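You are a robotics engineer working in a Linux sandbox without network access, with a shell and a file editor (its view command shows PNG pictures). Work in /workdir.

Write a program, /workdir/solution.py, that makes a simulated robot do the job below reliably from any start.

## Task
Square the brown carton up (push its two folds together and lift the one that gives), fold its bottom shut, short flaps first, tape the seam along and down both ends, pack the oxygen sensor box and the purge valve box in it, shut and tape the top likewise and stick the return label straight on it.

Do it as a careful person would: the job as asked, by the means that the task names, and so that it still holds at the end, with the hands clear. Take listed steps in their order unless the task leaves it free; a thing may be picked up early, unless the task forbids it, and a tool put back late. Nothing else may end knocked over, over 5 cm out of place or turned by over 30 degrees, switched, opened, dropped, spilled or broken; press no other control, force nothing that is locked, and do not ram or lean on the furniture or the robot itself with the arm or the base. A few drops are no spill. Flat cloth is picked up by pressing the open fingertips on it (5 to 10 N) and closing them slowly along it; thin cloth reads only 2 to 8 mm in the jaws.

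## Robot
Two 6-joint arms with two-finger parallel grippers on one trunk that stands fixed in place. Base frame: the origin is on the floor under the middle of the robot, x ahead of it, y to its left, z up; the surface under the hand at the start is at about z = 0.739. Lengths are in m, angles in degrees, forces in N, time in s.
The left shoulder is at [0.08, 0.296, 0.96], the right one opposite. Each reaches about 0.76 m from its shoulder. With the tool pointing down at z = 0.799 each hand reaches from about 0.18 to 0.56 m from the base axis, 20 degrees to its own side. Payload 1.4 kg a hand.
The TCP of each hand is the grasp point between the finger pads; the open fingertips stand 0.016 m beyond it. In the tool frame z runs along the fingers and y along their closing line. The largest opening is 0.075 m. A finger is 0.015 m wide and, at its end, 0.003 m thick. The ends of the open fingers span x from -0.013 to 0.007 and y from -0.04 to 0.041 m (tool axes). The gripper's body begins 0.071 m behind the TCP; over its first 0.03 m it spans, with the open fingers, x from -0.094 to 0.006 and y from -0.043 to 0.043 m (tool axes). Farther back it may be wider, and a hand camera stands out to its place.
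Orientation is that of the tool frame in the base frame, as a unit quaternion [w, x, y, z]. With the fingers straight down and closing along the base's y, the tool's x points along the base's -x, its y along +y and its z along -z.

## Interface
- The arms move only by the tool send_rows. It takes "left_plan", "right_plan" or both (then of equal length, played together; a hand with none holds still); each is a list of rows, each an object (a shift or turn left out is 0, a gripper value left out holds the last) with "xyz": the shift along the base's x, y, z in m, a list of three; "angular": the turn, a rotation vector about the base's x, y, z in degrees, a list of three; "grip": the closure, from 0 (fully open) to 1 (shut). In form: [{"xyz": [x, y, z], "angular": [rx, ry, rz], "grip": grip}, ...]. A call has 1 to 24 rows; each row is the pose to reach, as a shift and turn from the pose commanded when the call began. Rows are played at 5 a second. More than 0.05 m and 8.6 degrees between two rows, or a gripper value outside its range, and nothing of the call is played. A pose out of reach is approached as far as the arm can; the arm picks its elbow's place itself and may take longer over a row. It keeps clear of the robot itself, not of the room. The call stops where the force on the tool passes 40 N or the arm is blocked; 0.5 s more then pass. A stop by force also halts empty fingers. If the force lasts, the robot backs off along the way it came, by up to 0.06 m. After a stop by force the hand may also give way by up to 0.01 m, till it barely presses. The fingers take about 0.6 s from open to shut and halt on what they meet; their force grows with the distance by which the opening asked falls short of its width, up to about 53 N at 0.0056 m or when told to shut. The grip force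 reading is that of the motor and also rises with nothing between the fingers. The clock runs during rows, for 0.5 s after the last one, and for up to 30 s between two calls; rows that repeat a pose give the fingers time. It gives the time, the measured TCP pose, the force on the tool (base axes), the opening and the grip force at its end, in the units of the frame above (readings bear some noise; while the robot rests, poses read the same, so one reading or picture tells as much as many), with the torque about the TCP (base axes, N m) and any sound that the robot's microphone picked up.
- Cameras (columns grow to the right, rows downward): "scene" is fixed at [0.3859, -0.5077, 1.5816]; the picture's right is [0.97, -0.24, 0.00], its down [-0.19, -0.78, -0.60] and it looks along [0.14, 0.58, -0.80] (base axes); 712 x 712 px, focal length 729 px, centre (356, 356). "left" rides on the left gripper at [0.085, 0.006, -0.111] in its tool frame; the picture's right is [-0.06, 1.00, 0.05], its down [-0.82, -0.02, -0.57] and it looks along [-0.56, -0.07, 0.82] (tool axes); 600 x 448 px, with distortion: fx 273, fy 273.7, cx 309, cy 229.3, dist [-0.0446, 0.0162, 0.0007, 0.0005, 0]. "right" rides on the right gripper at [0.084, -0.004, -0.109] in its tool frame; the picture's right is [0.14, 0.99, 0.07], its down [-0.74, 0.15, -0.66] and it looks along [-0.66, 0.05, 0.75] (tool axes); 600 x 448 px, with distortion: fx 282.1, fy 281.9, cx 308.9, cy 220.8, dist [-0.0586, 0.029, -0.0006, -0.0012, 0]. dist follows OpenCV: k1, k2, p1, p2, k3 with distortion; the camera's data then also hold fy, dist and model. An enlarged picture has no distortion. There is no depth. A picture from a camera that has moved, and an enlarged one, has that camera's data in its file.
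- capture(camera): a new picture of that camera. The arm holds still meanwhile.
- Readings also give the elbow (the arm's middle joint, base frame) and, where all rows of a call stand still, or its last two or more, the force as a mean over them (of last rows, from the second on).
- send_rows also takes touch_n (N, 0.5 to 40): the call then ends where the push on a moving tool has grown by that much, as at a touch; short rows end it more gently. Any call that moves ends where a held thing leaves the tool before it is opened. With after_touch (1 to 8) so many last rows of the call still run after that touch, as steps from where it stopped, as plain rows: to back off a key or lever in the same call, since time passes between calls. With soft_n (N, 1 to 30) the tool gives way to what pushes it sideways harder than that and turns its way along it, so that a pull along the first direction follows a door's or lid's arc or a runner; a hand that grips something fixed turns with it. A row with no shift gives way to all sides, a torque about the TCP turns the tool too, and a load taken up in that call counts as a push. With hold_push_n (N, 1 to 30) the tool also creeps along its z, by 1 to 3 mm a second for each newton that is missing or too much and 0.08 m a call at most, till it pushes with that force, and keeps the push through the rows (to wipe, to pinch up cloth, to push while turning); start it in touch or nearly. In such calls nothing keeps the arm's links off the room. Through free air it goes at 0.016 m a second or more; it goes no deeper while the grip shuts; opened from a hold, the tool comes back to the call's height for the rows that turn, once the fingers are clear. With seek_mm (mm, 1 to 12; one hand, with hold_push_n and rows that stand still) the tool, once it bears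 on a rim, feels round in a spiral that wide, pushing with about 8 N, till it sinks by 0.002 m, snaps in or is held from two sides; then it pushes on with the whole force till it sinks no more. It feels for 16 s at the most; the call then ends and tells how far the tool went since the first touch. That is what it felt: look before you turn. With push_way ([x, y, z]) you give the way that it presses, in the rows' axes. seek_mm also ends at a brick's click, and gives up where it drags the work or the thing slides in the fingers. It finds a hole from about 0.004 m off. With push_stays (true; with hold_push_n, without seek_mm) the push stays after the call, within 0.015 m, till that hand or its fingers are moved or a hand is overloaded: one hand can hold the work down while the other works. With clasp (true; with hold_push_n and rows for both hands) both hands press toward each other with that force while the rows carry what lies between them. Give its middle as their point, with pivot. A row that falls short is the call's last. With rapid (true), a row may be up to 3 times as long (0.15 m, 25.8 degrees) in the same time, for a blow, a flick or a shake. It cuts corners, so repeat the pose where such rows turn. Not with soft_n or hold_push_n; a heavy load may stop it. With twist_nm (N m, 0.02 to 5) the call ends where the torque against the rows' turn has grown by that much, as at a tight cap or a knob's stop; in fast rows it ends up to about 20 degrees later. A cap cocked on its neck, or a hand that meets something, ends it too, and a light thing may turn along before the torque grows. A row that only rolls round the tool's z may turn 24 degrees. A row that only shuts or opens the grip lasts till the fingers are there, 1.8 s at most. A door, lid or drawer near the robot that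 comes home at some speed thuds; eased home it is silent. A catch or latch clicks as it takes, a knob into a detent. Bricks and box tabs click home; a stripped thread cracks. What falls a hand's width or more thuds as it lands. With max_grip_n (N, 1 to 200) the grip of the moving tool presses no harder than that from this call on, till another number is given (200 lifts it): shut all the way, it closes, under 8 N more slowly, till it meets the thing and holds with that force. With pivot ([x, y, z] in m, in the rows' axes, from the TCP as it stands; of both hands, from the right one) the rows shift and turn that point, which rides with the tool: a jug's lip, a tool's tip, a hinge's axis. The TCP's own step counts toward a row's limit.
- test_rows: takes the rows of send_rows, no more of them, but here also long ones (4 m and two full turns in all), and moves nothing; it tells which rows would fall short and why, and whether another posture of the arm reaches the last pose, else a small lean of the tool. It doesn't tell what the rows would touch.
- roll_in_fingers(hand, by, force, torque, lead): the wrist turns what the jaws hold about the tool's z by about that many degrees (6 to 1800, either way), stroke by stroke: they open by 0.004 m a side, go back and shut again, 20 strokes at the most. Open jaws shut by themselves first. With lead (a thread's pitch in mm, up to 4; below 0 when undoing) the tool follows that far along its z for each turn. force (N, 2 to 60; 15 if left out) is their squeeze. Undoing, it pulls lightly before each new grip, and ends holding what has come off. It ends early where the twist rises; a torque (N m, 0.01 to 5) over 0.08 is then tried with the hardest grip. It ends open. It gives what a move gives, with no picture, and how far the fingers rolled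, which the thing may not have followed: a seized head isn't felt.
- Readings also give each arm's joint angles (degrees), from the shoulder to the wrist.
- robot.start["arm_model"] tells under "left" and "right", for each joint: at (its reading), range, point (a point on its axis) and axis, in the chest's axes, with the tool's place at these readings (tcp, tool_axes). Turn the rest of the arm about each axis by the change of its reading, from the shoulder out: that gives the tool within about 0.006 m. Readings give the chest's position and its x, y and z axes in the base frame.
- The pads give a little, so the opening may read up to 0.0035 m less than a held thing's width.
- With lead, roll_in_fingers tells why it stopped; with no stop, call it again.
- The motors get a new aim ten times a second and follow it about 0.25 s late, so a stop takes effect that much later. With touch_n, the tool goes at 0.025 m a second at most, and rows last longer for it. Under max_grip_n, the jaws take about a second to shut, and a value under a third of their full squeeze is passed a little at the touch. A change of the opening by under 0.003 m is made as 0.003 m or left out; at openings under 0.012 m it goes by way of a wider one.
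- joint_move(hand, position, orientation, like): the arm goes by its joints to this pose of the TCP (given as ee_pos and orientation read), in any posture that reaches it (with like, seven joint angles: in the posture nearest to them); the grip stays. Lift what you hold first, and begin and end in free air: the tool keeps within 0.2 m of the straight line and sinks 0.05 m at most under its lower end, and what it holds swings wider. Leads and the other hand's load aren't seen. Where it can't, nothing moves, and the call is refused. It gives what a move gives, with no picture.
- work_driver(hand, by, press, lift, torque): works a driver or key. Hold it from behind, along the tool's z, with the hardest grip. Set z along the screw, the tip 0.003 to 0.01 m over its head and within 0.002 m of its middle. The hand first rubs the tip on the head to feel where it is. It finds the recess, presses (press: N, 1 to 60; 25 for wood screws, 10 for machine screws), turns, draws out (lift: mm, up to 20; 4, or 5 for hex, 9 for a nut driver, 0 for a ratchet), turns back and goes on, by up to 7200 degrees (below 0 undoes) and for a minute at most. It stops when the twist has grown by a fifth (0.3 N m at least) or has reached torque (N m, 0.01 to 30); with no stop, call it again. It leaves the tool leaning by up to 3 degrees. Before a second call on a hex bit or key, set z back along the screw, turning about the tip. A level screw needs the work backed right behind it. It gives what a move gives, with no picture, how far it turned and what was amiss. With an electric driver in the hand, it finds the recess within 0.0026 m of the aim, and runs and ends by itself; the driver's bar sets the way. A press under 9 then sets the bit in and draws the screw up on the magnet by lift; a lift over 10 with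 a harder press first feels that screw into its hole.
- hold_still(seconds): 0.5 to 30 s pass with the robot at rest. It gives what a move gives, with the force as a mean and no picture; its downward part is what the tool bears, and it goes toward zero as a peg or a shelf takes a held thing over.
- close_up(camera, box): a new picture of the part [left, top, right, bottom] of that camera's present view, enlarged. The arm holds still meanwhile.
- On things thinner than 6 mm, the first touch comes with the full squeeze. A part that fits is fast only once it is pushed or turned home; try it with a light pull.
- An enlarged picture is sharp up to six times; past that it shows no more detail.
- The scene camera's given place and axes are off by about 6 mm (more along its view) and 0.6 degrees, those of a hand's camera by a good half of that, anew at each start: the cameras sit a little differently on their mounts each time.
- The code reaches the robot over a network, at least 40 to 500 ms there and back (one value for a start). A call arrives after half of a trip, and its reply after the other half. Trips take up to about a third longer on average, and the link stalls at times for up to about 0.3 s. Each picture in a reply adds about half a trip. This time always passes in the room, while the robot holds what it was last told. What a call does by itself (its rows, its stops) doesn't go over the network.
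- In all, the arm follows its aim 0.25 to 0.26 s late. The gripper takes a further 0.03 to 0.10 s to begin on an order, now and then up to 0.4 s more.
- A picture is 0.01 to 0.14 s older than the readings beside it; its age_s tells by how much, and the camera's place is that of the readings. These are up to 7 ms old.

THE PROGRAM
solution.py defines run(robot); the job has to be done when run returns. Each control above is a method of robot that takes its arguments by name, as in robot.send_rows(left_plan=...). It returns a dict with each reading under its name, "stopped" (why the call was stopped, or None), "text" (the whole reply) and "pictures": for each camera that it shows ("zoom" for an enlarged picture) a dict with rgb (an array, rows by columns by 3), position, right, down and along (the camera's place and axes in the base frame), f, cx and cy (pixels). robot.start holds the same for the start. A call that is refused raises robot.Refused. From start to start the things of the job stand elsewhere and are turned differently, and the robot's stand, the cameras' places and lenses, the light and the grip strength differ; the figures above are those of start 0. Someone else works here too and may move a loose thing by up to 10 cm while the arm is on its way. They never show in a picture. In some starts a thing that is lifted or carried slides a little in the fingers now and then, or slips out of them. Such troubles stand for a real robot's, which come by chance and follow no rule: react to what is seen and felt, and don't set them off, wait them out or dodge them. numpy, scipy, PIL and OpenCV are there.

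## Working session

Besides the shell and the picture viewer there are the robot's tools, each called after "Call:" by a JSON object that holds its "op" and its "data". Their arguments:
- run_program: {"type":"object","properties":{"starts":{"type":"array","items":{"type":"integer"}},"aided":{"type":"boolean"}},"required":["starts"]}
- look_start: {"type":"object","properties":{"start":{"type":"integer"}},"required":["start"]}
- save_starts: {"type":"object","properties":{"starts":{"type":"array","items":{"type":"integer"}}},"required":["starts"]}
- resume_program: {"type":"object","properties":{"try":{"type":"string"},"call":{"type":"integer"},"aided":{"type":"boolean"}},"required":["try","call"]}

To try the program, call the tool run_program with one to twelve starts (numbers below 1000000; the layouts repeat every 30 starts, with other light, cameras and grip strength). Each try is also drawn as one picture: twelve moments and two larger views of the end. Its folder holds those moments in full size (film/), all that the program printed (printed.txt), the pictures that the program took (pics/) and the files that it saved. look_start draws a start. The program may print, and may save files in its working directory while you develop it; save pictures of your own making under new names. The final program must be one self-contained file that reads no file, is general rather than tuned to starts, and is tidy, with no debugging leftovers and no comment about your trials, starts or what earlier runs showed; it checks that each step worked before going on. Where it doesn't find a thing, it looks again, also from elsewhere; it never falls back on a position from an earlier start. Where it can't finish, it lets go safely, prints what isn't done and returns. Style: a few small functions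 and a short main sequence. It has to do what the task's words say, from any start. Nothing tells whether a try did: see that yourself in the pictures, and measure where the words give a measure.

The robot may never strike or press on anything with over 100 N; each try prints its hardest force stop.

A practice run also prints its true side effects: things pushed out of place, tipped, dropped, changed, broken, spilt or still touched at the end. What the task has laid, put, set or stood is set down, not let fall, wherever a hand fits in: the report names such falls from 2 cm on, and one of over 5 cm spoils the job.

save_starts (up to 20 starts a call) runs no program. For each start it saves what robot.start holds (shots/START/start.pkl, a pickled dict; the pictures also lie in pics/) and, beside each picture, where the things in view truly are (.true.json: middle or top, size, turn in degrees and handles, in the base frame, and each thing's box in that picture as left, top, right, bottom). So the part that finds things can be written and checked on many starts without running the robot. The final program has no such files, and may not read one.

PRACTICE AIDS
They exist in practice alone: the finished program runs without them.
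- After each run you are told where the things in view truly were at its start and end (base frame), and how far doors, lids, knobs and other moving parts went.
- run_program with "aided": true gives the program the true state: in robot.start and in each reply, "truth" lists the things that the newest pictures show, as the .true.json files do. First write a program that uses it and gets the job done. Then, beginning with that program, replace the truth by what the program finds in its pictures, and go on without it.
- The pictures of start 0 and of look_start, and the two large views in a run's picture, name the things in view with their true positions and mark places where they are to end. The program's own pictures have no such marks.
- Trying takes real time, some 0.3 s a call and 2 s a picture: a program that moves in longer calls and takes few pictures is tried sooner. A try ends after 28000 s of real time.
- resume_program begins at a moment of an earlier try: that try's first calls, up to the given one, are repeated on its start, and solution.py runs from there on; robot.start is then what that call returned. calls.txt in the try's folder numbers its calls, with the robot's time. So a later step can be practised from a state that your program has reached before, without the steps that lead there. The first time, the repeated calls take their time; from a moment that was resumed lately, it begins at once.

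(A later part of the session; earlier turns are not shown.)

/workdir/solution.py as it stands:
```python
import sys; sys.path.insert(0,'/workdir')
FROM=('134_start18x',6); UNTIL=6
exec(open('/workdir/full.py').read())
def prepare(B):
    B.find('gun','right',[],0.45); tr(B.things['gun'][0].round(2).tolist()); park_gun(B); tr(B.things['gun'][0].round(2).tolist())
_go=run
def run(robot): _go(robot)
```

```bash
cd /workdir && wc -l src/*.py && cat src/g_bench.py && cat build.sh go.sh dry.sh
```

```text
   140 src/a_geom.py
   243 src/b_arm.py
    68 src/c2_shapes.py
   140 src/c_camera.py
    96 src/e2_find.py
   117 src/e_fit.py
   105 src/f_plan.py
    94 src/g2_room.py
   230 src/g_bench.py
   102 src/h0_open.py
   114 src/h_turn.py
   170 src/i_flaps.py
   245 src/j_tape.py
   107 src/k_pack.py
    90 src/l_label.py
    77 src/m_main.py
  2138 total


# ------------------------------------------------- what is known of the work

NAMES = dict(green="purge valve box", blue="oxygen sensor box", gun="tape gun", label="return label")
SIDES = ((-0.4, 0, 1), (0.4, 0.3, 1), (-1, -0.3, 0.8))


class Carton:
    def __init__(self, frame, opening=2.0, flaps=np.zeros(8)):
        self.frame, self.opening, self.flaps = frame, opening, np.array(flaps, float)

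    def blocks(self):
        return carton_blocks(self.frame, self.opening, self.flaps)

    def moved(self, frame):
        return Carton(frame, self.opening, self.flaps)

    def reversed(self):
        """The same carton with its other end as the one to work on."""
        return Carton(self.frame @ turned(X, 180), 180 - self.opening, self.flaps[[6, 5, 4, 7, 2, 1, 0, 3]])

    def tipped(self, angle, about=np.zeros(3)):
        return self.moved(self.frame @ pose(about, rot(X, angle)) @ pose(-about)).at_height(self.lowest())

    def tumbled(self):
        """The carton on each of the three other sides that it may roll onto."""
        return [self.tipped(angle) for angle in (90, 180, 270)]

    def front(self):
        return self.frame @ inv(tube_middle(self.opening))

    def opened(self, opening):
        """The lying carton with its walls raised to that angle."""
        return Carton(self.front() @ tube_middle(opening), opening, self.flaps)

    def face(self):
        """The middle of the working end when it is shut: x along the seam, z outwards."""
        return self.frame @ turned(X, 90) @ pose((DEEP + BOARD) / 2 * Z)

    def folded(self, sides, angle):
        carton = self.moved(self.frame)
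        carton.flaps[:4][list(sides)] = angle
        return carton

    def stands(self):
        """Whether the working end is on top."""
        return self.frame[2, 1] < -0.9

    def is_shut(self):
        return min(self.flaps[[FRONT, BACK]]) > 78

    def hinge(self, side, angle):
        return self.frame @ flap_frame(wall_frames(self.opening), -1, side, angle)

    def on_flap(self, side, angle, radius, off=0.0):
        """A point over the outside of a flap at the working end."""
        return apply(self.hinge(side, angle), (0, -radius, -BOARD / 2 - off))

    def balance(self):
        """Its centre of mass, in its own frame."""
        blocks = carton_blocks(np.eye(4), self.opening, self.flaps)
        return np.average([T[:3, 3] for T, _ in blocks], axis=0, weights=[half.prod() for _, half in blocks])

    def bulk(self, frame=np.eye(4)):
        """One block around all of it when it has that frame."""
        points = dots(carton_blocks(np.eye(4), self.opening, self.flaps))
        return frame @ pose((points.min(0) + points.max(0)) / 2), np.ptp(points, axis=0) / 2

    def lowest(self):
        return min(T[2, 3] - abs(T[2, :3]) @ half for T, half in self.blocks())

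    def at_height(self, z):
        return self.moved(shifted(self.frame, (z - self.lowest()) * Z))


def match_carton(views, guess):
    """Fits the carton from a guess on: the share that fits and the carton."""
    def shaped(x):
        walls = Carton(nudged(guess.frame, x), guess.opening + x[4], guess.flaps).at_height(guess.lowest() + x[2])
        return Carton(walls.frame, walls.opening, guess.flaps + x[5:])

    flat, shut = guess.opening < 10, np.repeat(np.all(guess.flaps.reshape(2, 4) == 90, 1), 4)
    spread = np.r_[0.03, 0.03, 0.002, 10, 0.1 if flat or shut.any() else 10, np.where(shut | flat, 0.1, 3)]
    x, share = fit_shape(views, lambda x: shaped(x).blocks(), np.zeros(13), spread, "brown", (24, 16, 10, 6, 4, 3))
    x[2], x[5:] = 0, np.where(abs(x[5:]) < 6, 0, x[5:])
    return share, shaped(x)


def read_flaps(views, carton):
    """Tries the flaps of the working end at all angles and keeps those at which their edges show best."""
    def support(side, angle):
        blocks = carton.folded([side], angle).blocks()
        edges = [find_edges(view, blocks, "brown", 3) for view in views]
        return np.sum(1 / (1 + (edge_misses(views, edges, blocks) / 2) ** 2)) - 0.35 * sum(len(edge[0]) for edge in edges) \
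            - min(8, abs(angle - carton.flaps[side]))

    for side in (FRONT, BACK, LEFT, RIGHT):
        if side == LEFT and carton.is_shut():
            break
        carton = carton.folded([side], max([carton.flaps[side], *range(0 if side % 2 else -32, 125, 4)], key=lambda angle: support(side, angle)))
    return carton


def find_carton(views, guess):
    """Fits the carton where it is guessed to be, or else round about, and reads its flaps."""
    matches = [match_carton(views, guess)]
    if matches[0][0] < 0.65:
        roughs = locate(views, "brown", [guess.bulk()], guess.frame, 0.25, (-60, 0, 60))
        matches += [match_carton(views, guess.moved(rough)) for rough in roughs]
    carton = match_carton(views, best_of(matches)[1])[1]
    return match_carton(views, read_flaps(views, carton) if carton.stands() else carton)


class Bench:
    """The table with the things on it, and the arms' ways between them."""

    def __init__(self, arms, front, edges):
        self.arms, self.level, self.edges = arms, front[2, 3], edges
        self.carton, self.things, self.homes, self.loads = Carton(front @ tube_middle(2)), {}, {}, {}

    def blocks(self, carton=None, without=()):
        table = (pose((0.75, -0.2, self.level - 0.05)), vec(0.55, 1, 0.05))
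        gone = [*without, *(name for name, _ in self.loads.values())]
        return [table] + [block for name, block in self.things.items() if name not in gone] + (carton or self.carton).blocks()

    def inside(self, points):
        """How far points are from the table's nearest edge."""
        return np.min([apply(inv(edge), points)[..., 0] for edge in self.edges], 0)

    def balls(self, hand, *poses):
        """The arm with what it holds, where it is or at all of these poses."""
        arm = self.arms[hand]
        middles, radii = arm_balls(hand, solve_joints(hand, np.array(poses or [arm.goal]))[0], arm.width, arm.held)
        return middles.reshape(-1, 3), np.tile(radii, len(middles))

    def go(self, hand, T, closure=None):
        arm = self.arms[hand]
        if not close_to(within_reach(hand, T), T, 0.02, 22):
            raise Failed(f"the {hand} hand does not reach that far")
        way = plan_way(hand, arm.goal, T, self.blocks(), self.balls(OTHER[hand]), arm.width, arm.held)
        self.arms.move(0.22, 40, None if closure is None else {hand: closure}, **{hand: way})
        self.arms.settle(hand)
        if length(arm.lag()) > 0.03:
            raise Failed(f"something is in the way of the {hand} hand")

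    def withdraw(self, *hands):
        """Lifts hands off what they press on and takes them out of the way."""
        for hand in hands:
            if self.arms[hand].push.any():
                self.arms.move(**{hand: self.arms[hand].goal})
                self.arms.move(**{hand: shifted(self.arms[hand].goal, 0.04 * Z)})
            self.go(hand, tool_pose(hand, vec(20 * SIDE[hand], -10, 100, 70, 0, 0)))

    def turn_to(self, hand, point, side, distance):
        """Aims the hand's camera at a point, from that side of it as far as the arm can."""
        mount, (middles, radii) = self.arms[hand].mount, self.balls(OTHER[hand])
        blocks, other = [(T, half + 0.02) for T, half in self.blocks()], (middles, radii + 0.03)

        def cost(q):
            T = tool_pose(hand, q)
            sight = point - (T @ mount)[:, :3, 3]
            return risk(hand, T, blocks, other, 0.0, self.arms[hand].held, 0) + 30 * (length(sight) - distance) ** 2 \
                + 8 * (1 - np.sum((T @ mount)[:, :3, :3] @ unit((0, -0.3, 1)) * unit(sight), 1)) + (1 + unit(sight) @ unit(side))

        self.go(hand, tool_pose(hand, search(cost, (-80, -40, 30, -60, -75, -105), (80, 70, 150, 80, 75, 105))))

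    def look(self, hand, point, side, distance=0.36):
        self.turn_to(hand, point, side, distance)
        return View(self.arms, hand)

    def find(self, name, hand, views, radius=0.2):
        """Finds a thing in the views, around where it was; else the hand looks for it from other sides."""
        frame, half = self.things[name]
        sectors = range(0, 360, 60) if name == "gun" else (-60, 0, 60)
        fallen = [(shifted(frame, (self.level + size[2] - frame[2, 3]) * Z), size) for size in (half, half[[0, 2, 1]])]
        for side in [None] * bool(views) + list(SIDES):
            views = [self.look(hand, frame[:3, 3], side)] if side else views
            matches = [match_thing(views, name, frame, half)]
            flipped = [(frame @ turned(X, 180), half)] if side and name == "gun" else []
            for near, size in [(frame, half)] + flipped + fallen * (name in BOXES):
                if best_of(matches)[0] < 0.6:
                    roughs = locate(views, *looks_of(name, near, size), near, radius, sectors)[:3]
                    matches += [match_thing(views, name, rough, size) for rough in roughs]
            if best_of(matches)[0] > 0.52:
                self.things[name] = best_of(matches)[1:]
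                return
        raise Failed(f"the {NAMES[name]} is not to be seen")

    def see_carton(self, *others):
        """Looks how the carton lies: as it is thought to, or in one of the other ways. A surprise gets more looks."""
        views, likeliest = [], self.carton
        for side in SIDES:
            for hand in HANDS:
                self.turn_to(hand, likeliest.frame[:3, 3], vec(*side) + 0.5 * SIDE[hand] * Y, 0.4)
            views += [View(self.arms, hand) for hand in HANDS]
            share, likeliest = find_carton(views, self.carton)
            if others and share < 0.65:
                rival = best_of([find_carton(views, other) for other in others])
                share, likeliest = rival if rival[0] > share + 0.06 else (share, likeliest)
            expected = close_to(likeliest.frame, self.carton.frame, 0.06, 25) and abs(likeliest.flaps - self.carton.flaps).max() < 15
            if share > 0.5 and (expected or side == SIDES[-1]):
                self.carton = likeliest
                return
        raise Failed("the carton is not to be seen")

    def reach_for(self, name, hand, plan, height, closure):
        """Brings the hand down on a thing, and follows if that has been moved meanwhile; gives the grasp."""
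        for _ in range(4):
            grasp = plan()
            self.go(hand, shifted(self.things[name][0] @ grasp, height * Z), closure)
            self.find(name, hand, [View(self.arms, hand)])
            pick = self.things[name][0] @ grasp
            if close_to(self.arms[hand].goal, shifted(pick, height * Z), 0.012, 6):
                self.arms.move(0.08, **{hand: [shifted(pick, 0.8 * height * Z), pick]})
                return grasp
        raise Failed(f"the {NAMES[name]} is out of reach")

    def take(self, name, hand, grasp, width, force):
        self.loads[hand] = name, grasp
        if abs(self.arms.grip(hand, 1, max_grip_n=force) - width) > 0.3 * width:
            self.release(hand, self.things[name][0], 0.075)
            raise Failed(f"the hand did not get hold of the {NAMES[name]}")

    def release(self, hand, place, width):
        name = self.loads.pop(hand)[0]
        self.things[name] = place, self.things[name][1]
        self.arms[hand].carry()
        self.arms.move(**{hand: self.arms[hand].goal})
        self.arms.grip(hand, 1 - width / 0.075, max_grip_n=200)
#!/bin/bash
cd /workdir && python3 -c "
import glob
open('solution.py','w').write(''.join(open(f).read() for f in sorted(glob.glob('src/*.py'))))" && python3 -c "import solution" && wc -l solution.py
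#!/bin/bash
# go.sh UNTIL [run step]
F=None; [ -n "$2" ] && F="('$2',$3)" && python3 -c "import pickle;print('call',pickle.load(open('/workdir/runs/$2/step_$3.pkl','rb'))[0])"
printf "import sys; sys.path.insert(0,'/workdir')\nFROM=$F; UNTIL=$1\nexec(open('/workdir/full.py').read())\n$4\n_go=run\ndef run(robot): _go(robot)\n" > /workdir/solution.py
(python3 whole.py 13 0 2 4 7 9 11 15 18 > tmp/w1.txt 2>&1 & python3 whole.py 13 1 3 5 8 10 14 16 > tmp/w2.txt 2>&1; wait); cat tmp/w1.txt tmp/w2.txt | cut -c1-150 | head -${1:-50}
```

```bash
cd /workdir && cat src/k_pack.py && cat src/m_main.py
```

```text
# -------------------------------------------------------------------- packing

def box_balls(half, grasp):
    r = half[2] / 2
    middles = [(x, y * (half[1] - r), z * r) for x in np.linspace(r - half[0], half[0] - r, 5) for y in (-1, 1) for z in (-1, 1)]
    return np.c_[apply(inv(grasp), middles), np.full(len(middles), r)]


def box_grasp(half, offset, tilt):
    return fingertip(vec(offset * (half[0] - 0.02), 0, half[2] - 0.019), rot(Y, tilt) @ aim(-Z, X))


def plan_box_grasp(bench, name, place):
    """A grasp of a box that suits both where it is and where it is to go: the hand's poses on it, here and there,
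    and how awkward they are."""
    frame, half = bench.things[name]
    blocks = bench.blocks(without=[name])

    def poses(x):
        offset, tilt, lean, first, second = x.T
        grasp = box_grasp(half, offset, tilt)
        return turned(Z, 180 * (first > 0)) @ turned(X, lean) @ grasp, turned(Z, 180 * (second > 0)) @ grasp

    def cost(x):
        return (x[:, 2] / 12) ** 2 + 0.3 * x[:, 0] ** 2 + sum(
            risk("left", shifted(T @ grasp, up * Z), blocks, None, 2 * half[1] + spare, (), 0) ** 2
            for T, grasp, spare in zip((frame, place), poses(x), (0.02, 0.008)) for up in (0, 0.03))

    x = search(cost, (-1, -35, -18, -1, -1), (1, 35, 18, 1, 1), 200)
    return *poses(x), cost(x[None])[0]


def plan_rise(bench, hand, T, height, width, held=()):
    """Poses that lift the hand out of a narrow place, leaning as the arm's reach asks."""
    blocks, shares = bench.blocks(), np.linspace(0, 1, 7)

    def poses(x):
        return [fingertip(apply(T, FINGER_END) + vec(s * x[..., 0], s * x[..., 1], 0.025 + s * (height - 0.025)),
                          from_turn(s * x[..., 2:]) @ T[:3, :3]) for s in shares]

    def cost(x):
        return sum(risk(hand, stop, blocks, None, width, held, 0) for stop in poses(x)[1:]) + 0.3 * np.sum((x / bound) ** 2, 1)

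    bound = vec(0.08, 0.08, 45, 45, 45)
    x = search(cost, -bound, bound, 120, 6)
    return poses(x)


def move_box(bench, name, place, height):
    """Takes a box and sets it down at a place, coming from that height over it."""
    arms, half, plans = bench.arms, bench.things[name][1], []

    def plan():
        plans.append(plan_box_grasp(bench, name, place))
        return plans[-1][0]

    bench.take(name, "left", bench.reach_for(name, "left", plan, 0.05, 0), 2 * half[1], 20)
    grasp, width = plans[-1][1], 2 * half[1] + 0.008
    arms["left"].carry(1.2, inv(grasp)[:3, 3], balls=box_balls(half, grasp))
    arms.move(0.08, left=shifted(arms["left"].goal, 0.04 * Z))
    rise = plan_rise(bench, "left", place @ grasp, height, width, arms["left"].held)
    bench.go("left", rise[-1])
    arms.move(0.09, 25, left=rise[-2::-1])
    arms.move(0.04, left=place @ grasp)
    bench.release("left", place, width)
    arms.move(0.12, left=rise)


def set_aside(bench, name):
    """Moves a box to a free place, from which the hand can take it as it must for packing."""
    blocks, grasp = bench.blocks(without=[name]), box_grasp(bench.things[name][1], 0.8, -13)

    def awkward(T):
        return ((length(T[..., :2, 3] - arm_foot("left")[:2]) - 0.38) / 0.12) ** 4 \
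            + np.minimum(*(risk("left", T @ pose(0.03 * Z, rot(Z, turn)) @ grasp, blocks, None, 0.07) for turn in (0, 180)))

    move_box(bench, name, free_place(bench, name, 0.065, (0.25, 0.05, -90), (0.56, 0.5, 90), awkward), 0.05)


def clear_boxes(bench):
    """Sets boxes aside that lie where the carton needs room."""
    for name in sorted(BOXES, key=lambda name: -bench.things[name][0][1, 3]):
        if crowding(bench, name, bench.things[name][0], 0.04, False) > 0.7:
            set_aside(bench, name)


def pack(bench, name):
    """Stacks the boxes crosswise in the middle, where the short flaps can swing past them.
    The long flaps are spread first, to make room for the hand."""
    if bench.carton.flaps[BACK] > -18:
        crease(bench, -52, bench.spots.packing, left=BACK, right=FRONT)
    if bench.carton.flaps[BACK] > -18:
        raise Failed("the long flaps do not stay spread")
    half, upper = bench.things[name][1], name == "blue"
    height = half[2] + 2 * bench.things["green"][1][2] * upper
    place = bench.carton.face() @ pose((0, 0.01 if upper else 0.02, 0.003 - DEEP + height), rot(Z, 90))
    bench.withdraw("right")
    if plan_box_grasp(bench, name, place)[2] > 1.5:
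        set_aside(bench, name)
    for _ in range(2):
        move_box(bench, name, place, bench.level + DEEP + FLAP + 0.035 + half[2] - place[2, 3])
        bench.find(name, "left", [bench.look("left", place[:3, 3], Z, 0.33)])
        if close_to(bench.things[name][0], place, 0.012, 8):
            return
    raise Failed(f"the {NAMES[name]} does not lie right in the carton")


# ------------------------------------------------------------------- the job

STEPS = (("setting the boxes aside", clear_boxes),
         ("laying the tape gun ready", park_gun),
         ("squaring the carton up", square_up),
         ("standing it on its end", lambda bench: stand_on_end(bench, bench.spots.bottom_up)),
         ("folding the bottom's short flaps", fold_short_flaps),
         ("shutting and taping the bottom", shut_and_tape),
         ("turning the carton over", turn_over),
         ("packing the purge valve box", lambda bench: pack(bench, "green")),
         ("packing the oxygen sensor box", lambda bench: pack(bench, "blue")),
         ("folding the top's short flaps", fold_short_flaps),
         ("shutting and taping the top", shut_and_tape),
         ("sticking the label on", stick_label),
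         ("putting the tape gun back", return_gun))


def put_back(bench, hand):
    name, grasp = bench.loads[hand]
    place = bench.things[name][0]
    bench.go(hand, shifted(place @ grasp, 0.05 * Z))
    bench.arms.move(0.06, **{hand: place @ grasp})
    bench.release(hand, place, 0.07)
    bench.arms.move(**{hand: shifted(place @ grasp, 0.07 * Z)})


def let_go(bench):
    """Frees both hands: what they still hold goes back to where it was, and what they have lost is looked for.
    The sticky label stays in the hand."""
    arms, lost = bench.arms, {}
    loads = {hand: load for hand, load in bench.loads.items() if load[0] != "label"}
    with suppress(Stopped):
        arms.move(**{hand: arm.at() for hand, arm in arms.items()})
    for hand, arm in arms.items():
        if hand in loads and arms.grip(hand, 1) < 0.01:
            lost[hand], grasp = loads.pop(hand)
            before = bench.things[lost[hand]][0]
            bench.release(hand, shifted(before, (arm.goal @ inv(grasp) - before)[:3, 3] * (1, 1, 0)), 0.03)
        elif hand not in bench.loads:
            arm.carry()
            arms.grip(hand, 0.6)
        with suppress(Stopped):
            arms.move(**{hand: [shifted(arm.goal @ pose(-0.04 * Z), height * Z) for height in (0.01, 0.08)]})
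    for hand in loads:
        put_back(bench, hand)
    bench.withdraw(*HANDS)
    for hand, name in lost.items():
        bench.find(name, hand, [], 0.45)


def attempt(bench, step):
    """Does a step; where that goes wrong, frees the hands, looks at the carton and begins it again."""
    for tries in range(5):
        try:
            if tries:
                let_go(bench)
                bench.see_carton(*bench.carton.tumbled())
            return step(bench)
        except Failed as trouble:
            print("Trouble:", trouble)
    with suppress(Failed):
        let_go(bench)
    raise Failed("a step went wrong five times")


def run(robot):
    steps = list(STEPS)
    try:
        bench = survey(Arms(robot))
        while steps:
            attempt(bench, steps[0][1])
            print("Done:", steps.pop(0)[0])
        bench.withdraw(*HANDS)
    except (Failed, robot.Refused) as trouble:
        print(f"Stopped: {trouble}. Not done:", ", ".join(name for name, _ in steps))
```

```bash
cd /workdir && cat tr.sh; ./tr.sh 130_start16 | sed -n 1,60p | cut -c1-200; cat full.py | head -120
```

```text
#!/bin/bash
# tr.sh run [from to]: events of a run, or its calls from..to
f=$(ls -d /workdir/runs/$1*/ | tail -1)trace.txt; [ -d /workdir/runs/$1 ] && f=/workdir/runs/$1/trace.txt
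if [ -z "$2" ]; then grep -v '\] \. \|Done:' $f | cut -c1-150; else awk -F'[][]' -v a=$2 -v b=$3 '$2>=a && $2<=b' $f | sed -E 's/^[0-9]+\[([0-9]+)\] (\. )?/\1 /; s/<[a-z_]+:/</' | cut -c1-170; fi
0[24] calibrated [ 1.  2. -3.] [0.  0.  0.4]
0[24] found green 0.96 green off -2 0 2, -0 tilt 0
0[24] found blue 0.87 blue off -1 0 0, -0 tilt 0
0[24] found label 0.96 label off 0 -1 -1, 0 tilt 0
0[24] found gun 0.79 gun off 0 -2 0, -0 tilt 0
0[24] STEP setting the boxes aside
0[26] found green 0.83 green off -2 -1 1, -0 tilt 0
1[35] STEP laying the tape gun ready
1[37] found gun 0.87 gun off 12 0 -3, -0 tilt 0
1[39] found gun 0.87 gun off 17 -1 -6, -0 tilt 0
2[47] STEP squaring the carton up
2[52] seen 0.98 off 2 -1 1, 0 0 0 op 2 fl 0 0 0 0 / 2 fl 0 0 0 0
2[66] seen 0.98 off 1 0 0, 0 0 0 op 2 fl 0 0 0 0 / 2 fl 0 0 0 0
2[90] seen 0.86 off 1 0 0, 0 0 0 op 92 fl 0 2 0 0 / 92 fl 0 0 0 0
3[90] STEP standing it on its end
3[103] seen 0.77 off 3 0 0, 0 0 0 op 87 fl 0 1 0 0 / 88 fl 0 0 0 0
4[103] STEP folding the bottom's short flaps
4[105] cost plan_crease [-0.47  0.57  0.02] 1.65
4[119] seen 0.73 off 2 1 0, 0 0 0 op 87 fl 0 1 0 29 / 87 fl -4 4 0 29
4[120] cost plan_crease [ 0.39 -0.35 -0.04] 1.18
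4[139] seen 0.70 off 2 1 0, 0 0 0 op 89 fl 0 29 0 29 / 89 fl 0 28 0 29
4[167] seen 0.78 off 2 0 0, 0 0 0 op 89 fl 0 94 0 96 / 89 fl -4 96 0 92
5[167] STEP shutting and taping the bottom
5[168] cost plan_crease [-0.84  0.93  0.02] 0.82
5[181] seen 0.75 off 2 0 0, 0 0 0 op 90 fl 0 94 20 96 / 90 fl -4 96 20 96
5[182] cost plan_crease [ 0.76 -0.17 -0.02] 1.23
5[195] seen 0.76 off 2 0 0, 0 0 0 op 89 fl 21 94 20 96 / 90 fl 20 96 20 96
5[217] found gun 0.88 gun off 0 1 1, -0 tilt 0
5[219] found gun 0.88 gun off 1 1 3, -0 tilt 0
5[233] cost hold_beside_seam [ -0.09   0.07  15.19 -58.49 -43.02] 1.99
5[263] seen 0.84 off 3 0 0, 0 0 0 op 89 fl 90 99 91 96 / 90 fl 90 90 90 90
6[268] STEP turning the carton over
6[282] seen 0.93 off 2 0 0, 0 0 0 op 91 fl 1 0 0 0 / 91 fl 0 0 0 0
6[296] seen 0.88 off 1 1 0, 0 0 0 op 91 fl 1 0 0 0 / 91 fl 0 0 0 0
6[308] seen 0.75 off 1 0 1, 0 0 0 op 91 fl 1 0 0 0 / 90 fl 0 0 0 0
7[308] STEP packing the purge valve box
7[310] cost plan_crease [-1.17  0.16  0.02] 1.46
7[310] cost plan_crease [-0.39 -0.21  0.04] 0.55
7[326] seen 0.83 off 1 -1 1, 0 0 0 op 91 fl -26 0 -27 0 / 90 fl -26 0 -26 0
7[327] cost plan_box_grasp [  0.96 -14.91   0.16   0.7   -0.14] 0.51
7[327] cost plan_box_grasp [  0.96 -14.91   0.16   0.7   -0.14] 0.51
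7[329] found green 0.83 green off 0 -1 -1, 0 tilt 0
7[332] ! [332] STOPPED stopped in row 3 (left hand): the held thing left the tool; the commanded pose is now the measured one
7[332] ! Trouble: stopped in row 3 (left hand): the held thing left the tool
7[336] ! clamp l 1mm 11deg
7[338] ! clamp r 0mm 9deg
7[339] cost way<withdraw left 0/14  spare 3  0.92
7[346] found green 0.88 green off 1 -1 -1, -0 tilt 0
7[350] seen 0.87 off 2 0 1, 0 0 0 op 91 fl -26 0 -27 0 / 90 fl -26 0 -26 0
7[351] cost plan_box_grasp [  0.96 -14.91   0.16   0.7   -0.14] 0.51
7[351] cost plan_box_grasp [  0.96 -14.91   0.16   0.7   -0.14] 0.51
7[353] found green 0.80 green off 1 -1 -1, 1 tilt 0
7[365] found green 0.88 green off 1 -1 -3, -0 tilt 1
8[365] STEP packing the oxygen sensor box
8[371] found blue 0.64 blue off -1 0 0, -0 tilt 0
8[375] found blue 0.66 blue off -2 0 -1, -1 tilt 0
8[379] found blue 0.67 blue off -2 0 0, -1 tilt 0
8[384] found blue 0.73 blue off -1 1 1, -0 tilt 0
8[384] ! Trouble: the oxygen sensor box is out of reach
8[386] ! clamp l 1mm 13deg
# development wrapper for whole runs; exec'd by solution.py after FROM, UNTIL are set
import harness,dev,time,pickle,traceback,builtins,glob,shutil
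harness.load(globals()); _NAMES=NAMES; exec(open('/workdir/exp.py').read()); TRUE=NAMES; NAMES=_NAMES
TRACE=open('trace.txt','a'); DEV['step']=0
def tr(*a): builtins.print(f"{DEV['step']}[{harness.LOG[0].n}]",*a,file=TRACE,flush=True)
def print(*a):
    tr('!',*a)
    if str(a[0]).startswith(('Trouble','Stopped')): builtins.print(f"{DEV['step']}[{harness.LOG[0].n}]",' '.join(map(str,a))[:70])
harness.print=lambda *a:tr('!',*a)
exec(open('/workdir/costs.py').read())
def ints(a): return ' '.join('%d'%x for x in np.round(a))
def carton_state(guess=False):
    R=DEV['R']
    try:
        e=DEV['B'].carton; t=canon(Carton(*harness.true_carton(R,globals(),None)),e); d=difference(t.frame,e.frame)
        return f"off {ints(d[:3]*1000)}, {ints(d[3:])} op {t.opening:.0f} fl {ints(t.flaps[:4])}"+(f" / {e.opening:.0f} fl {ints(e.flaps[:4])}" if guess else '')
    except Exception as x: return f"at {ints(1000*e.frame[:3,3])} {heading(e.frame[:3,0]):.0f} op {e.opening:.0f} fl {ints(e.flaps)}" if guess else ''
def thing_off(k,frame):
    R=DEV['R']; t=R.truth and R.fresh.get(TRUE[k])
    if not t: return ''
    d=inv(frame)@R.mem['W']@pose(t['centre'],rot(Z,t['yaw']+90*(k=='label'))); return f"{k} off {ints(1000*d[:3,3])}, {wrap(heading(d[:3,0]),180):.0f} tilt {t['tilt']}"
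def caller():
    f=sys._getframe(); out=[]
    while f:
        n=f.f_code.co_filename
        if '/src/' in n and not n.endswith('b_arm.py') and f.f_code.co_name not in('<lambda>','<listcomp>','attempt','run'): out.append(f'{f.f_code.co_name}:{f.f_lineno}')
        f=f.f_back
    return '<'.join(out[:2])
def each_call(name,r):
    if 'B' not in DEV or name in('capture','close_up'): return
    B=DEV['B']; A=B.arms
    tr('.',caller(),carton_state(),'|',' ; '.join(ints(1000*(a.tip()-apply(a.goal,a.end)))+' F '+ints(a.force) for h in HANDS for a in [noted(A[h],r)]),
       *[thing_off(k,noted(A[h],r).at()@inv(g)) for h,(k,g) in B.loads.items()],r.get('heard',''))
def noted(a,r): b=Arm.__new__(Arm); b.__dict__.update(a.__dict__); b.note(r); return b
def after(cls,name,then):
    f=getattr(cls,name)
    def g(*a,**k): r=f(*a,**k); then(r,*a); return r
    setattr(cls,name,g)
def begun(r,B,*a):
    R=DEV['R']; DEV['B']=B; dev.saveviews(sys._getframe(2).f_locals['views'],R.truth)
    if R.truth:
        c=R.truth['brown carton']; R.mem['C']=C=B.carton.front(); R.mem['W']=C@inv(pose([*c['centre'][:2],c['foot_top_z'][0]],rot(Z,harness.true_yaw(R))))
        tr('calibrated',(1000*(C[:3,3]-[*c['centre'][:2],c['foot_top_z'][0]])).round(),turn_of(R.mem['W'][:3,:3]).round(1))
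after(Bench,'__init__',begun)
after(Bench,'find',lambda r,B,k,*a:tr('found',k,'%.2f'%DEV['share'],thing_off(k,B.things[k][0])))
after(Bench,'see_carton',lambda r,B,*a:tr('seen %.2f'%DEV['share'],carton_state(True)))
after(View,'__init__',lambda r,s,*a:'B' in DEV and pickle.dump(({k:x for k,x in s.__dict__.items() if k not in('tones','maps')},plain(DEV['B']),DEV['R'].truth and DEV['R'].fresh),open(f"view_{DEV['R'].n}.pkl",'wb')))
def shares(f):
    def g(*a,**k):
        r=f(*a,**k); n=DEV['R'].n,f,isinstance(a[1],str) and a[1]; DEV['share']=max(r[0],DEV['share']) if DEV.get('at')==n else r[0]; DEV['at']=n; return r
    return g
match_thing,match_carton=shares(match_thing),shares(match_carton)
def peek(*names):
    def f(r,A,*a):
        c=caller()
        if c.startswith(names): DEV['R'].capture(camera='scene'); tr('peek',c,carton_state(),*[ints(1000*-A[h].lag())+' F '+ints(A[h].force)+' ;' for h in HANDS])
    after(type(DEV['B'].arms),'play',f)
def plain(B): return {k:(v.__dict__ if k in('carton','spots') else v) for k,v in B.__dict__.items() if k!='arms'}
def revive(d,A):
    B=Bench.__new__(Bench); B.__dict__.update(d); B.arms=A; B.carton=Carton(**d['carton']); B.spots=Spots.__new__(Spots); B.spots.__dict__.update(d.get('spots',{})); return B
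_run,_attempt=run,attempt
def attempt(B,step):
    k=DEV['step']=DEV.get('next',FROM[1] if FROM else 0); DEV['next']=k+1
    pickle.dump((DEV['R'].n,plain(B),{h:a.__dict__ for h,a in B.arms.items()}),open(f'step_{k}.pkl','wb')); tr('STEP',ALL[k][0])
    _attempt(B,step)
    pickle.dump((DEV['R'].n,plain(B),{h:a.__dict__ for h,a in B.arms.items()}),open(f'step_{k+1}.pkl','wb'))
ALL=STEPS; STEPS=ALL[FROM[1] if FROM else 0:UNTIL]
def run(robot):
    global survey,Arms
    t0=time.time(); shutil.copytree('/workdir/src','src',dirs_exist_ok=True)
    if FROM:
        n,d,arms=pickle.load(open(f'/workdir/runs/{FROM[0]}/step_{FROM[1]}.pkl','rb')); R,A=harness.begin(robot,globals(),FROM[0],n)
        for h in A: A[h].__dict__.update(arms[h]); A[h].note(R.start)
        B=DEV['B']=revive(d,A); survey=lambda arms:B
    else: R,A=harness.begin(robot,globals())
    DEV['R']=R; Arms=lambda robot:A; R.hook=each_call
    try:
        if FROM and 'prepare' in globals(): prepare(B)
        _run(R)
    except Exception: tr('!',traceback.format_exc()); builtins.print(traceback.format_exc()[-300:])
    builtins.print('calls',R.n,'%.0f s real'%(time.time()-t0))
```

```bash
cd /workdir && cat src/a_geom.py src/b_arm.py
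```

```text
from contextlib import suppress

import numpy as np
import cv2
from scipy.optimize import least_squares
from scipy.spatial.transform import Rotation

HANDS = ("left", "right")
X, Y, Z = np.eye(3)


class Failed(Exception):
    """A step of the job could not be done."""


class Stopped(Failed):
    """The robot ended a move early."""


class Slipped(Failed):
    """A thing has left the hand."""


# ------------------------------------- geometry (for single items and for stacks)

def vec(*values):
    return np.stack(np.broadcast_arrays(*values), axis=-1).astype(float)


def length(v):
    return np.linalg.norm(v, axis=-1)


def unit(v):
    return np.asarray(v, float) / length(v)[..., None]


def sind(degrees):
    return np.sin(np.radians(degrees))


def cosd(degrees):
    return np.cos(np.radians(degrees))


def angle_of(y, x):
    return np.degrees(np.arctan2(y, x))


def heading(v):
    return angle_of(v[..., 1], v[..., 0])


def wrap(degrees, period=360.0):
    return (degrees + period / 2) % period - period / 2


def from_turn(turn):
    turn = np.radians(np.asarray(turn, float))
    return Rotation.from_rotvec(turn.reshape(-1, 3)).as_matrix().reshape(turn.shape + (3,))


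def turn_of(R):
    return np.degrees(Rotation.from_matrix(R.reshape(-1, 3, 3)).as_rotvec()).reshape(R.shape[:-1])


def rot(axis, degrees):
    return from_turn(unit(axis) * np.asarray(degrees, float)[..., None])


def pose(p=(0, 0, 0), R=np.eye(3)):
    T = np.zeros(np.broadcast_shapes(np.shape(p)[:-1], R.shape[:-2]) + (4, 4))
    T[..., :3, :3], T[..., :3, 3], T[..., 3, 3] = R, p, 1
    return T


def turned(axis, degrees):
    return pose(R=rot(axis, degrees))


def inv(T):
    return np.linalg.inv(T)


def apply(T, points):
    """One pose on any points, or a stack of poses on one point."""
    return np.asarray(points, float) @ np.swapaxes(T[..., :3, :3], -1, -2) + T[..., :3, 3]


def spread_out(T, points):
    """Each pose of a stack on all of the points."""
    return points @ np.swapaxes(T[..., :3, :3], -1, -2) + T[..., None, :3, 3]


def shifted(T, shift):
    return pose(shift) @ T


def difference(T, origin):
    return np.r_[T[:3, 3] - origin[:3, 3], turn_of(T[:3, :3] @ origin[:3, :3].T)]


def close_to(T, other, distance, degrees):
    gap = difference(T, other)
    return length(gap[:3]) < distance and length(gap[3:]) < degrees


def blend(A, B, share):
    step = share * difference(B, A)
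    return pose(A[:3, 3] + step[:3], from_turn(step[3:]) @ A[:3, :3])


def aim(fingers, camera_side):
    """Tool axes with z along `fingers` and x as near to `camera_side` as that allows."""
    y = unit(np.cross(fingers, camera_side))
    z = np.broadcast_to(unit(fingers), y.shape)
    return np.stack([np.cross(y, z), y, z], axis=-1)


def fit(misses, start, spread, scales, guess=None):
    """Least squares that shrug off outliers, coarse to fine; `spread` tells how far `start` may be off."""
    x, spread = np.array(start if guess is None else guess, float), np.asarray(spread, float)
    for scale in scales:
        miss = misses(x)
        slope = np.column_stack([(misses(x + step) - miss) * 1e3 for step in np.diag(spread * 1e-3)])
        weight = 1 / (scale ** 2 + miss ** 2)
        normal = slope.T @ (slope * weight[:, None]) + np.eye(len(x))
        x -= spread * np.linalg.solve(normal, slope.T @ (miss * weight) + (x - start) / spread)
    return x


def search(cost, low, high, count=300, rounds=7):
    """The values between two bounds that cost least: tried at random, then ever closer around the best."""
    dice, low, high = np.random.default_rng(0), np.array(low, float), np.array(high, float)
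    tried = dice.uniform(low, high, (2 * count, len(low)))
    for k in range(rounds):
        best = tried[np.argsort(cost(tried))[:12]]
        scatter = dice.normal(size=(count, len(low))) * (high - low) * 0.14 * 0.65 ** k * dice.uniform(0.3, 1, (count, 1))
        tried = np.r_[best, np.clip(best[dice.integers(12, size=count)] + scatter, low, high)]
    return best[0]


# ---------------------------------------------------------------- kinematics

SIDE = {"left": 1.0, "right": -1.0}
OTHER = {"left": "right", "right": "left"}
SHOULDER_AHEAD, UPPER_ARM, FOREARM, WRIST_LINK = 0.02, 0.264, vec(0.245, 0, 0.06), 0.074
WRIST_TO_TCP = vec(0.044, 0, 0.1663)
FINGER_END = vec(0, 0, 0.016)
TOOL_AT_ZERO = np.column_stack([-Z, Y, X])
JOINT_AXES = (Z, Y, Y, Y, -Z, X)
JOINT_LOW, JOINT_HIGH = vec(-148, -88, 2, -88, -88, -118), vec(173, 118, 175, 88, 88, 118)
LINK_MASSES = ((1, 1.4, (0, 0, 0.13)), (2, 1.0, (0.12, 0, 0.05)), (3, 0.45, (0.06, 0, 0.03)),
               (4, 0.4, (0.03, 0, 0)), (6, 0.65, (-0.03, 0, -0.09)))
JOINT_STIFFNESS = np.radians(vec(78, 78, 78, 10.5, 10.5, 10.5))


def arm_foot(hand):
    return vec(0.06, 0.3 * SIDE[hand], 0.96)


def link_frames(hand, q):
    """Frames at the six joints and at the TCP; q is counted alike on both arms."""
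    frames = [pose(arm_foot(hand))]
    shifts = (0 * X, SHOULDER_AHEAD * X, UPPER_ARM * Z, FOREARM, WRIST_LINK * X, 0 * X)
    for shift, axis, angle in zip(shifts, JOINT_AXES, np.moveaxis(q - vec(0, 0, 90, 0, 0, 0), -1, 0)):
        frames.append(frames[-1] @ pose(shift, rot(axis, angle)))
    return frames[1:] + [frames[-1] @ pose(TOOL_AT_ZERO @ WRIST_TO_TCP, TOOL_AT_ZERO)]


def tool_pose(hand, q):
    return link_frames(hand, q)[-1]


def solve_joints(hand, T):
    """Joint angles for a tool pose, and the degrees left to the nearest limit (below 0: out of reach)."""
    wrist = apply(T, -WRIST_TO_TCP) - arm_foot(hand)
    yaw = heading(wrist)
    R = rot(Z, -yaw) @ T[..., :3, :3] @ TOOL_AT_ZERO.T
    pitch = wrap(angle_of(-R[..., 2, 0], R[..., 0, 0]) - 60) + 60
    swing = -np.degrees(np.arcsin(np.clip(R[..., 1, 0], -1, 1)))
    roll = angle_of(-R[..., 1, 2], R[..., 1, 1])
    out = length(wrist[..., :2]) - SHOULDER_AHEAD - WRIST_LINK * cosd(pitch)
    up = wrist[..., 2] + WRIST_LINK * sind(pitch)
    span, fore = np.hypot(out, up), length(FOREARM)
    bend = np.degrees(np.arccos(np.clip((span ** 2 - UPPER_ARM ** 2 - fore ** 2) / (2 * UPPER_ARM * fore), -1, 1)))
    lean = angle_of(out, up) - angle_of(fore * sind(bend), UPPER_ARM + fore * cosd(bend))
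    elbow = bend + angle_of(FOREARM[2], FOREARM[0])
    q = vec(yaw, lean, elbow, pitch + 90 - lean - elbow, swing, roll)
    return q, np.minimum(np.minimum(q - JOINT_LOW, JOINT_HIGH - q).min(-1), (UPPER_ARM + fore - 0.002 - span) * 500)


def within_reach(hand, T):
    """The pose itself, or the nearest one that keeps the joints off their limits."""
    q, spare = solve_joints(hand, T)
    if spare >= 1:
        return T
    low, high = np.maximum(JOINT_LOW + 1.5, vec(-180, -180, 29, -180, -180, -180)), JOINT_HIGH - 1.5

    def miss(joints):
        return difference(tool_pose(hand, joints), T) * vec(1000, 1000, 1000, 0.5, 0.5, 0.5)

    return tool_pose(hand, least_squares(miss, np.clip(q, low + 1, high - 1), bounds=(low, high), xtol=1e-4).x)


def joint_torques(frames, point, force, link=5):
    """What a force at a point of a link does to the joints before it."""
    axes = np.array([F[:3, :3] @ axis for F, axis in zip(frames, JOINT_AXES)])
    levers = point - np.array([F[:3, 3] for F in frames[:6]])
    return np.sum(np.cross(levers, force) * axes, axis=1) * (np.arange(6) <= link)


def weight_torques(frames):
    return sum(joint_torques(frames, apply(frames[link], at), -9.81 * mass * Z, link) for link, mass, at in LINK_MASSES)


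def joint_give(load, way):
    """Degrees by which the links lie off their motors: they sag under load and have some play."""
    return (vec(0.04, 0.045, 0.01, 0.2, 0.25, 0.6) * load + vec(0, 0, 0, 0.08, 0.15, 0.03) * np.tanh(load / 0.05)
            - vec(0.18, 0.04, 0, 0, 0.04, 0.03) * way)


def joint_lag(load, way):
    """Degrees by which friction keeps the motors behind their aim."""
    return way * (vec(0.25, 0.23, 0.48, 0.18, 0.44, 0.4) + vec(0, 0.055, 0, 0.22, 0, 0) * abs(load)) \
        - vec(0, 0.018, 0.008, 0, 0, 0) * load


def read_joints(reply, hand):
    a, s = reply[hand + "_joint angles"], -SIDE[hand]
    return vec(s * a[0], a[1], a[3], a[4], s * (a[5] - 90), s * a[6])


def read_pose(reply, hand):
    w, x, y, z = reply[hand + "_orientation"]
    return pose(reply[hand + "_ee_pos"], Rotation.from_quat([x, y, z, w]).as_matrix())


def camera_pose(picture):
    axes = np.column_stack([picture[axis] for axis in ("right", "down", "along")])
    return pose(picture["position"], Rotation.from_matrix(axes).as_matrix())


# -------------------------------------------------------------------- motion

def too_long(step):
    return length(step[:3]) > 0.0495 or length(step[3:]) > 8.55


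class Arm:
    """What is known of one arm: its errors, where it is meant to be and what it was told."""

    def __init__(self, hand, reply):
        self.hand, self.zero, self.eye, self.stand = hand, np.zeros(6), np.eye(4), np.eye(4)
        self.way, self.trim, self.push = np.zeros(6), np.zeros(6), np.zeros(3)
        self.told = self.goal = read_pose(reply, hand)
        self.mount, self.cast, self.unsure = np.eye(4), np.zeros(3, np.float32), False
        self.carry()
        self.note(reply)

    def carry(self, weight=0.0, middle=FINGER_END, end=FINGER_END, balls=()):
        """Tells what the hand holds, in the tool's frame: its weight, its working end and its shape."""
        self.weight, self.middle, self.end, self.held = weight, middle, end, balls

    def burden(self, frames):
        return joint_torques(frames, apply(frames[6], self.middle), -self.weight * Z) \
            + joint_torques(frames, apply(frames[6], self.end), -self.push)

    def note(self, reply):
        self.read = read_pose(reply, self.hand)
        self.force, self.width = np.array(reply[self.hand + "_wrist_force"]), reply[self.hand + "_grip_width"]

    def joints(self):
        """The links' true angles, but for the errors of their zeros."""
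        q = solve_joints(self.hand, self.read)[0]
        frames = link_frames(self.hand, q)
        return q + joint_give(weight_torques(frames) + self.burden(frames), self.way)

    def at(self):
        return self.stand @ tool_pose(self.hand, self.joints() + self.zero)

    def as_read(self, T):
        return tool_pose(self.hand, solve_joints(self.hand, inv(self.stand) @ T)[0] - self.zero)

    def tip(self):
        return apply(self.at(), self.end)

    def lag(self):
        return apply(self.goal, self.end) - self.tip()

    def give(self, force):
        """How far the working end yields to a force."""
        frames = link_frames(self.hand, self.joints())
        levers = np.array([joint_torques(frames, apply(frames[6], self.end), axis) for axis in (X, Y, Z)])
        return levers @ np.radians(force @ levers / JOINT_STIFFNESS)

    def order_for(self, T, push):
        """The pose to ask for, so that the hand truly gets to T and pushes with that force there."""
        q, before = (solve_joints(self.hand, within_reach(self.hand, inv(self.stand) @ place))[0] for place in (T, self.goal))
        frames = link_frames(self.hand, q)
        self.way = np.clip(self.way + (q - before) / 0.12, -1, 1)
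        self.goal, self.push = T, push
        burden = self.burden(frames)
        load = weight_torques(frames) + burden
        motors = q - self.zero - joint_give(load, self.way) + joint_lag(load, self.way) - burden / JOINT_STIFFNESS + self.trim
        return within_reach(self.hand, tool_pose(self.hand, motors))


class Arms(dict):
    """Moves the hands through true poses in the base frame."""

    def __init__(self, robot):
        super().__init__({hand: Arm(hand, robot.start) for hand in HANDS})
        self.robot = robot

    def play(self, waiting, grips, options):
        """Sends rows of ordered poses, in as many calls as it takes."""
        hands = list(waiting[0])
        while waiting:
            origin = {hand: self[hand].told for hand in hands}
            plans, last = {hand: [] for hand in hands}, {hand: np.zeros(6) for hand in hands}
            while waiting and all(len(plans[hand]) < 24 and length(last[hand][3:]) < 160 for hand in hands):
                row = {hand: difference(T, origin[hand]) for hand, T in waiting[0].items()}
                if any(too_long(row[hand] - last[hand]) for hand in hands):
                    waiting.insert(0, {hand: blend(self[hand].told, T, 0.5) for hand, T in waiting[0].items()})
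                    continue
                for hand, T in waiting.pop(0).items():
                    self[hand].told, last[hand] = T, row[hand]
                    closure = {"grip": float(grips[hand])} if grips and hand in grips else {}
                    plans[hand].append({"xyz": row[hand][:3].tolist(), "angular": row[hand][3:].tolist(), **closure})
            self.reply = self.robot.send_rows(**{hand + "_plan": rows for hand, rows in plans.items()}, **options)
            before = {hand: arm.read for hand, arm in self.items()}
            for arm in self.values():
                arm.note(self.reply)
            stopped = self.reply["stopped"] or ("out of reach" if "out of reach" in self.reply["text"] else None)
            if stopped:
                for hand in HANDS if self.reply["stopped"] else hands:
                    arm = self[hand]
                    arm.told, arm.push = arm.read if hand in hands else before[hand], np.zeros(3)
                    arm.goal, arm.unsure = arm.at(), True
                raise (Slipped if "left the tool" in stopped else Stopped)(stopped.split(";")[0])

    def move(self, speed=0.15, spin=38.0, grips=None, push=None, left=None, right=None, **options):
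        """Moves one hand or both through poses, in straight lines and in step with each other."""
        goals = {hand: [goal] if isinstance(goal, np.ndarray) else list(goal)
                 for hand, goal in zip(HANDS, (left, right)) if goal is not None}
        paths = {hand: [self[hand].goal] for hand in goals}
        for k in range(max(len(goal) for goal in goals.values())):
            legs = {hand: (paths[hand][-1], goal[min(k, len(goal) - 1)]) for hand, goal in goals.items()}
            gaps = [difference(B, A) for A, B in legs.values()]
            seconds = max(max(length(gap[:3]) / speed, length(gap[3:]) / spin) for gap in gaps)
            steps = max(1, int(np.ceil(5 * seconds - 1e-6)))
            for hand, (A, B) in legs.items():
                paths[hand] += [blend(A, B, (i + 1) / steps) for i in range(steps)]
        orders = {}
        for hand, path in paths.items():
            forces = np.linspace(self[hand].push, (push or {}).get(hand, np.zeros(3)), len(path))
            orders[hand] = [self[hand].order_for(T, force) for T, force in zip(path[1:], forces[1:])]
        self.play([dict(zip(orders, row)) for row in zip(*orders.values())], grips, options)

    def settle(self, hand):
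        """In free air: takes out the offset that a stop may have left between the orders and the arm."""
        arm = self[hand]
        miss = difference(arm.at(), arm.goal)
        if arm.unsure:
            arm.unsure = False
            arm.told = pose(arm.told[:3, 3] + miss[:3], from_turn(miss[3:]) @ arm.told[:3, :3])
            self.move(**{hand: [arm.goal] * 2})

    def swing(self, grips=None, **goals):
        """Goes to poses through free air, turning all joints evenly."""
        ends = {hand: [solve_joints(hand, T)[0] for T in (self[hand].goal, goal)] for hand, goal in goals.items()}
        steps = max(2, int(max(np.abs(b - a).max() for a, b in ends.values()) / 20) + 1)
        self.move(0.22, 40, grips, **{
            hand: [tool_pose(hand, a + (b - a) * i / steps) for i in range(1, steps)] + [goals[hand]]
            for hand, (a, b) in ends.items()})

    def press(self, **forces):
        self.move(push=forces, **{hand: [self[hand].goal] * 3 for hand in forces})

    def grip(self, hand, closure, **options):
        self.play([{hand: self[hand].told}], {hand: closure}, options)
        return self[hand].width
```

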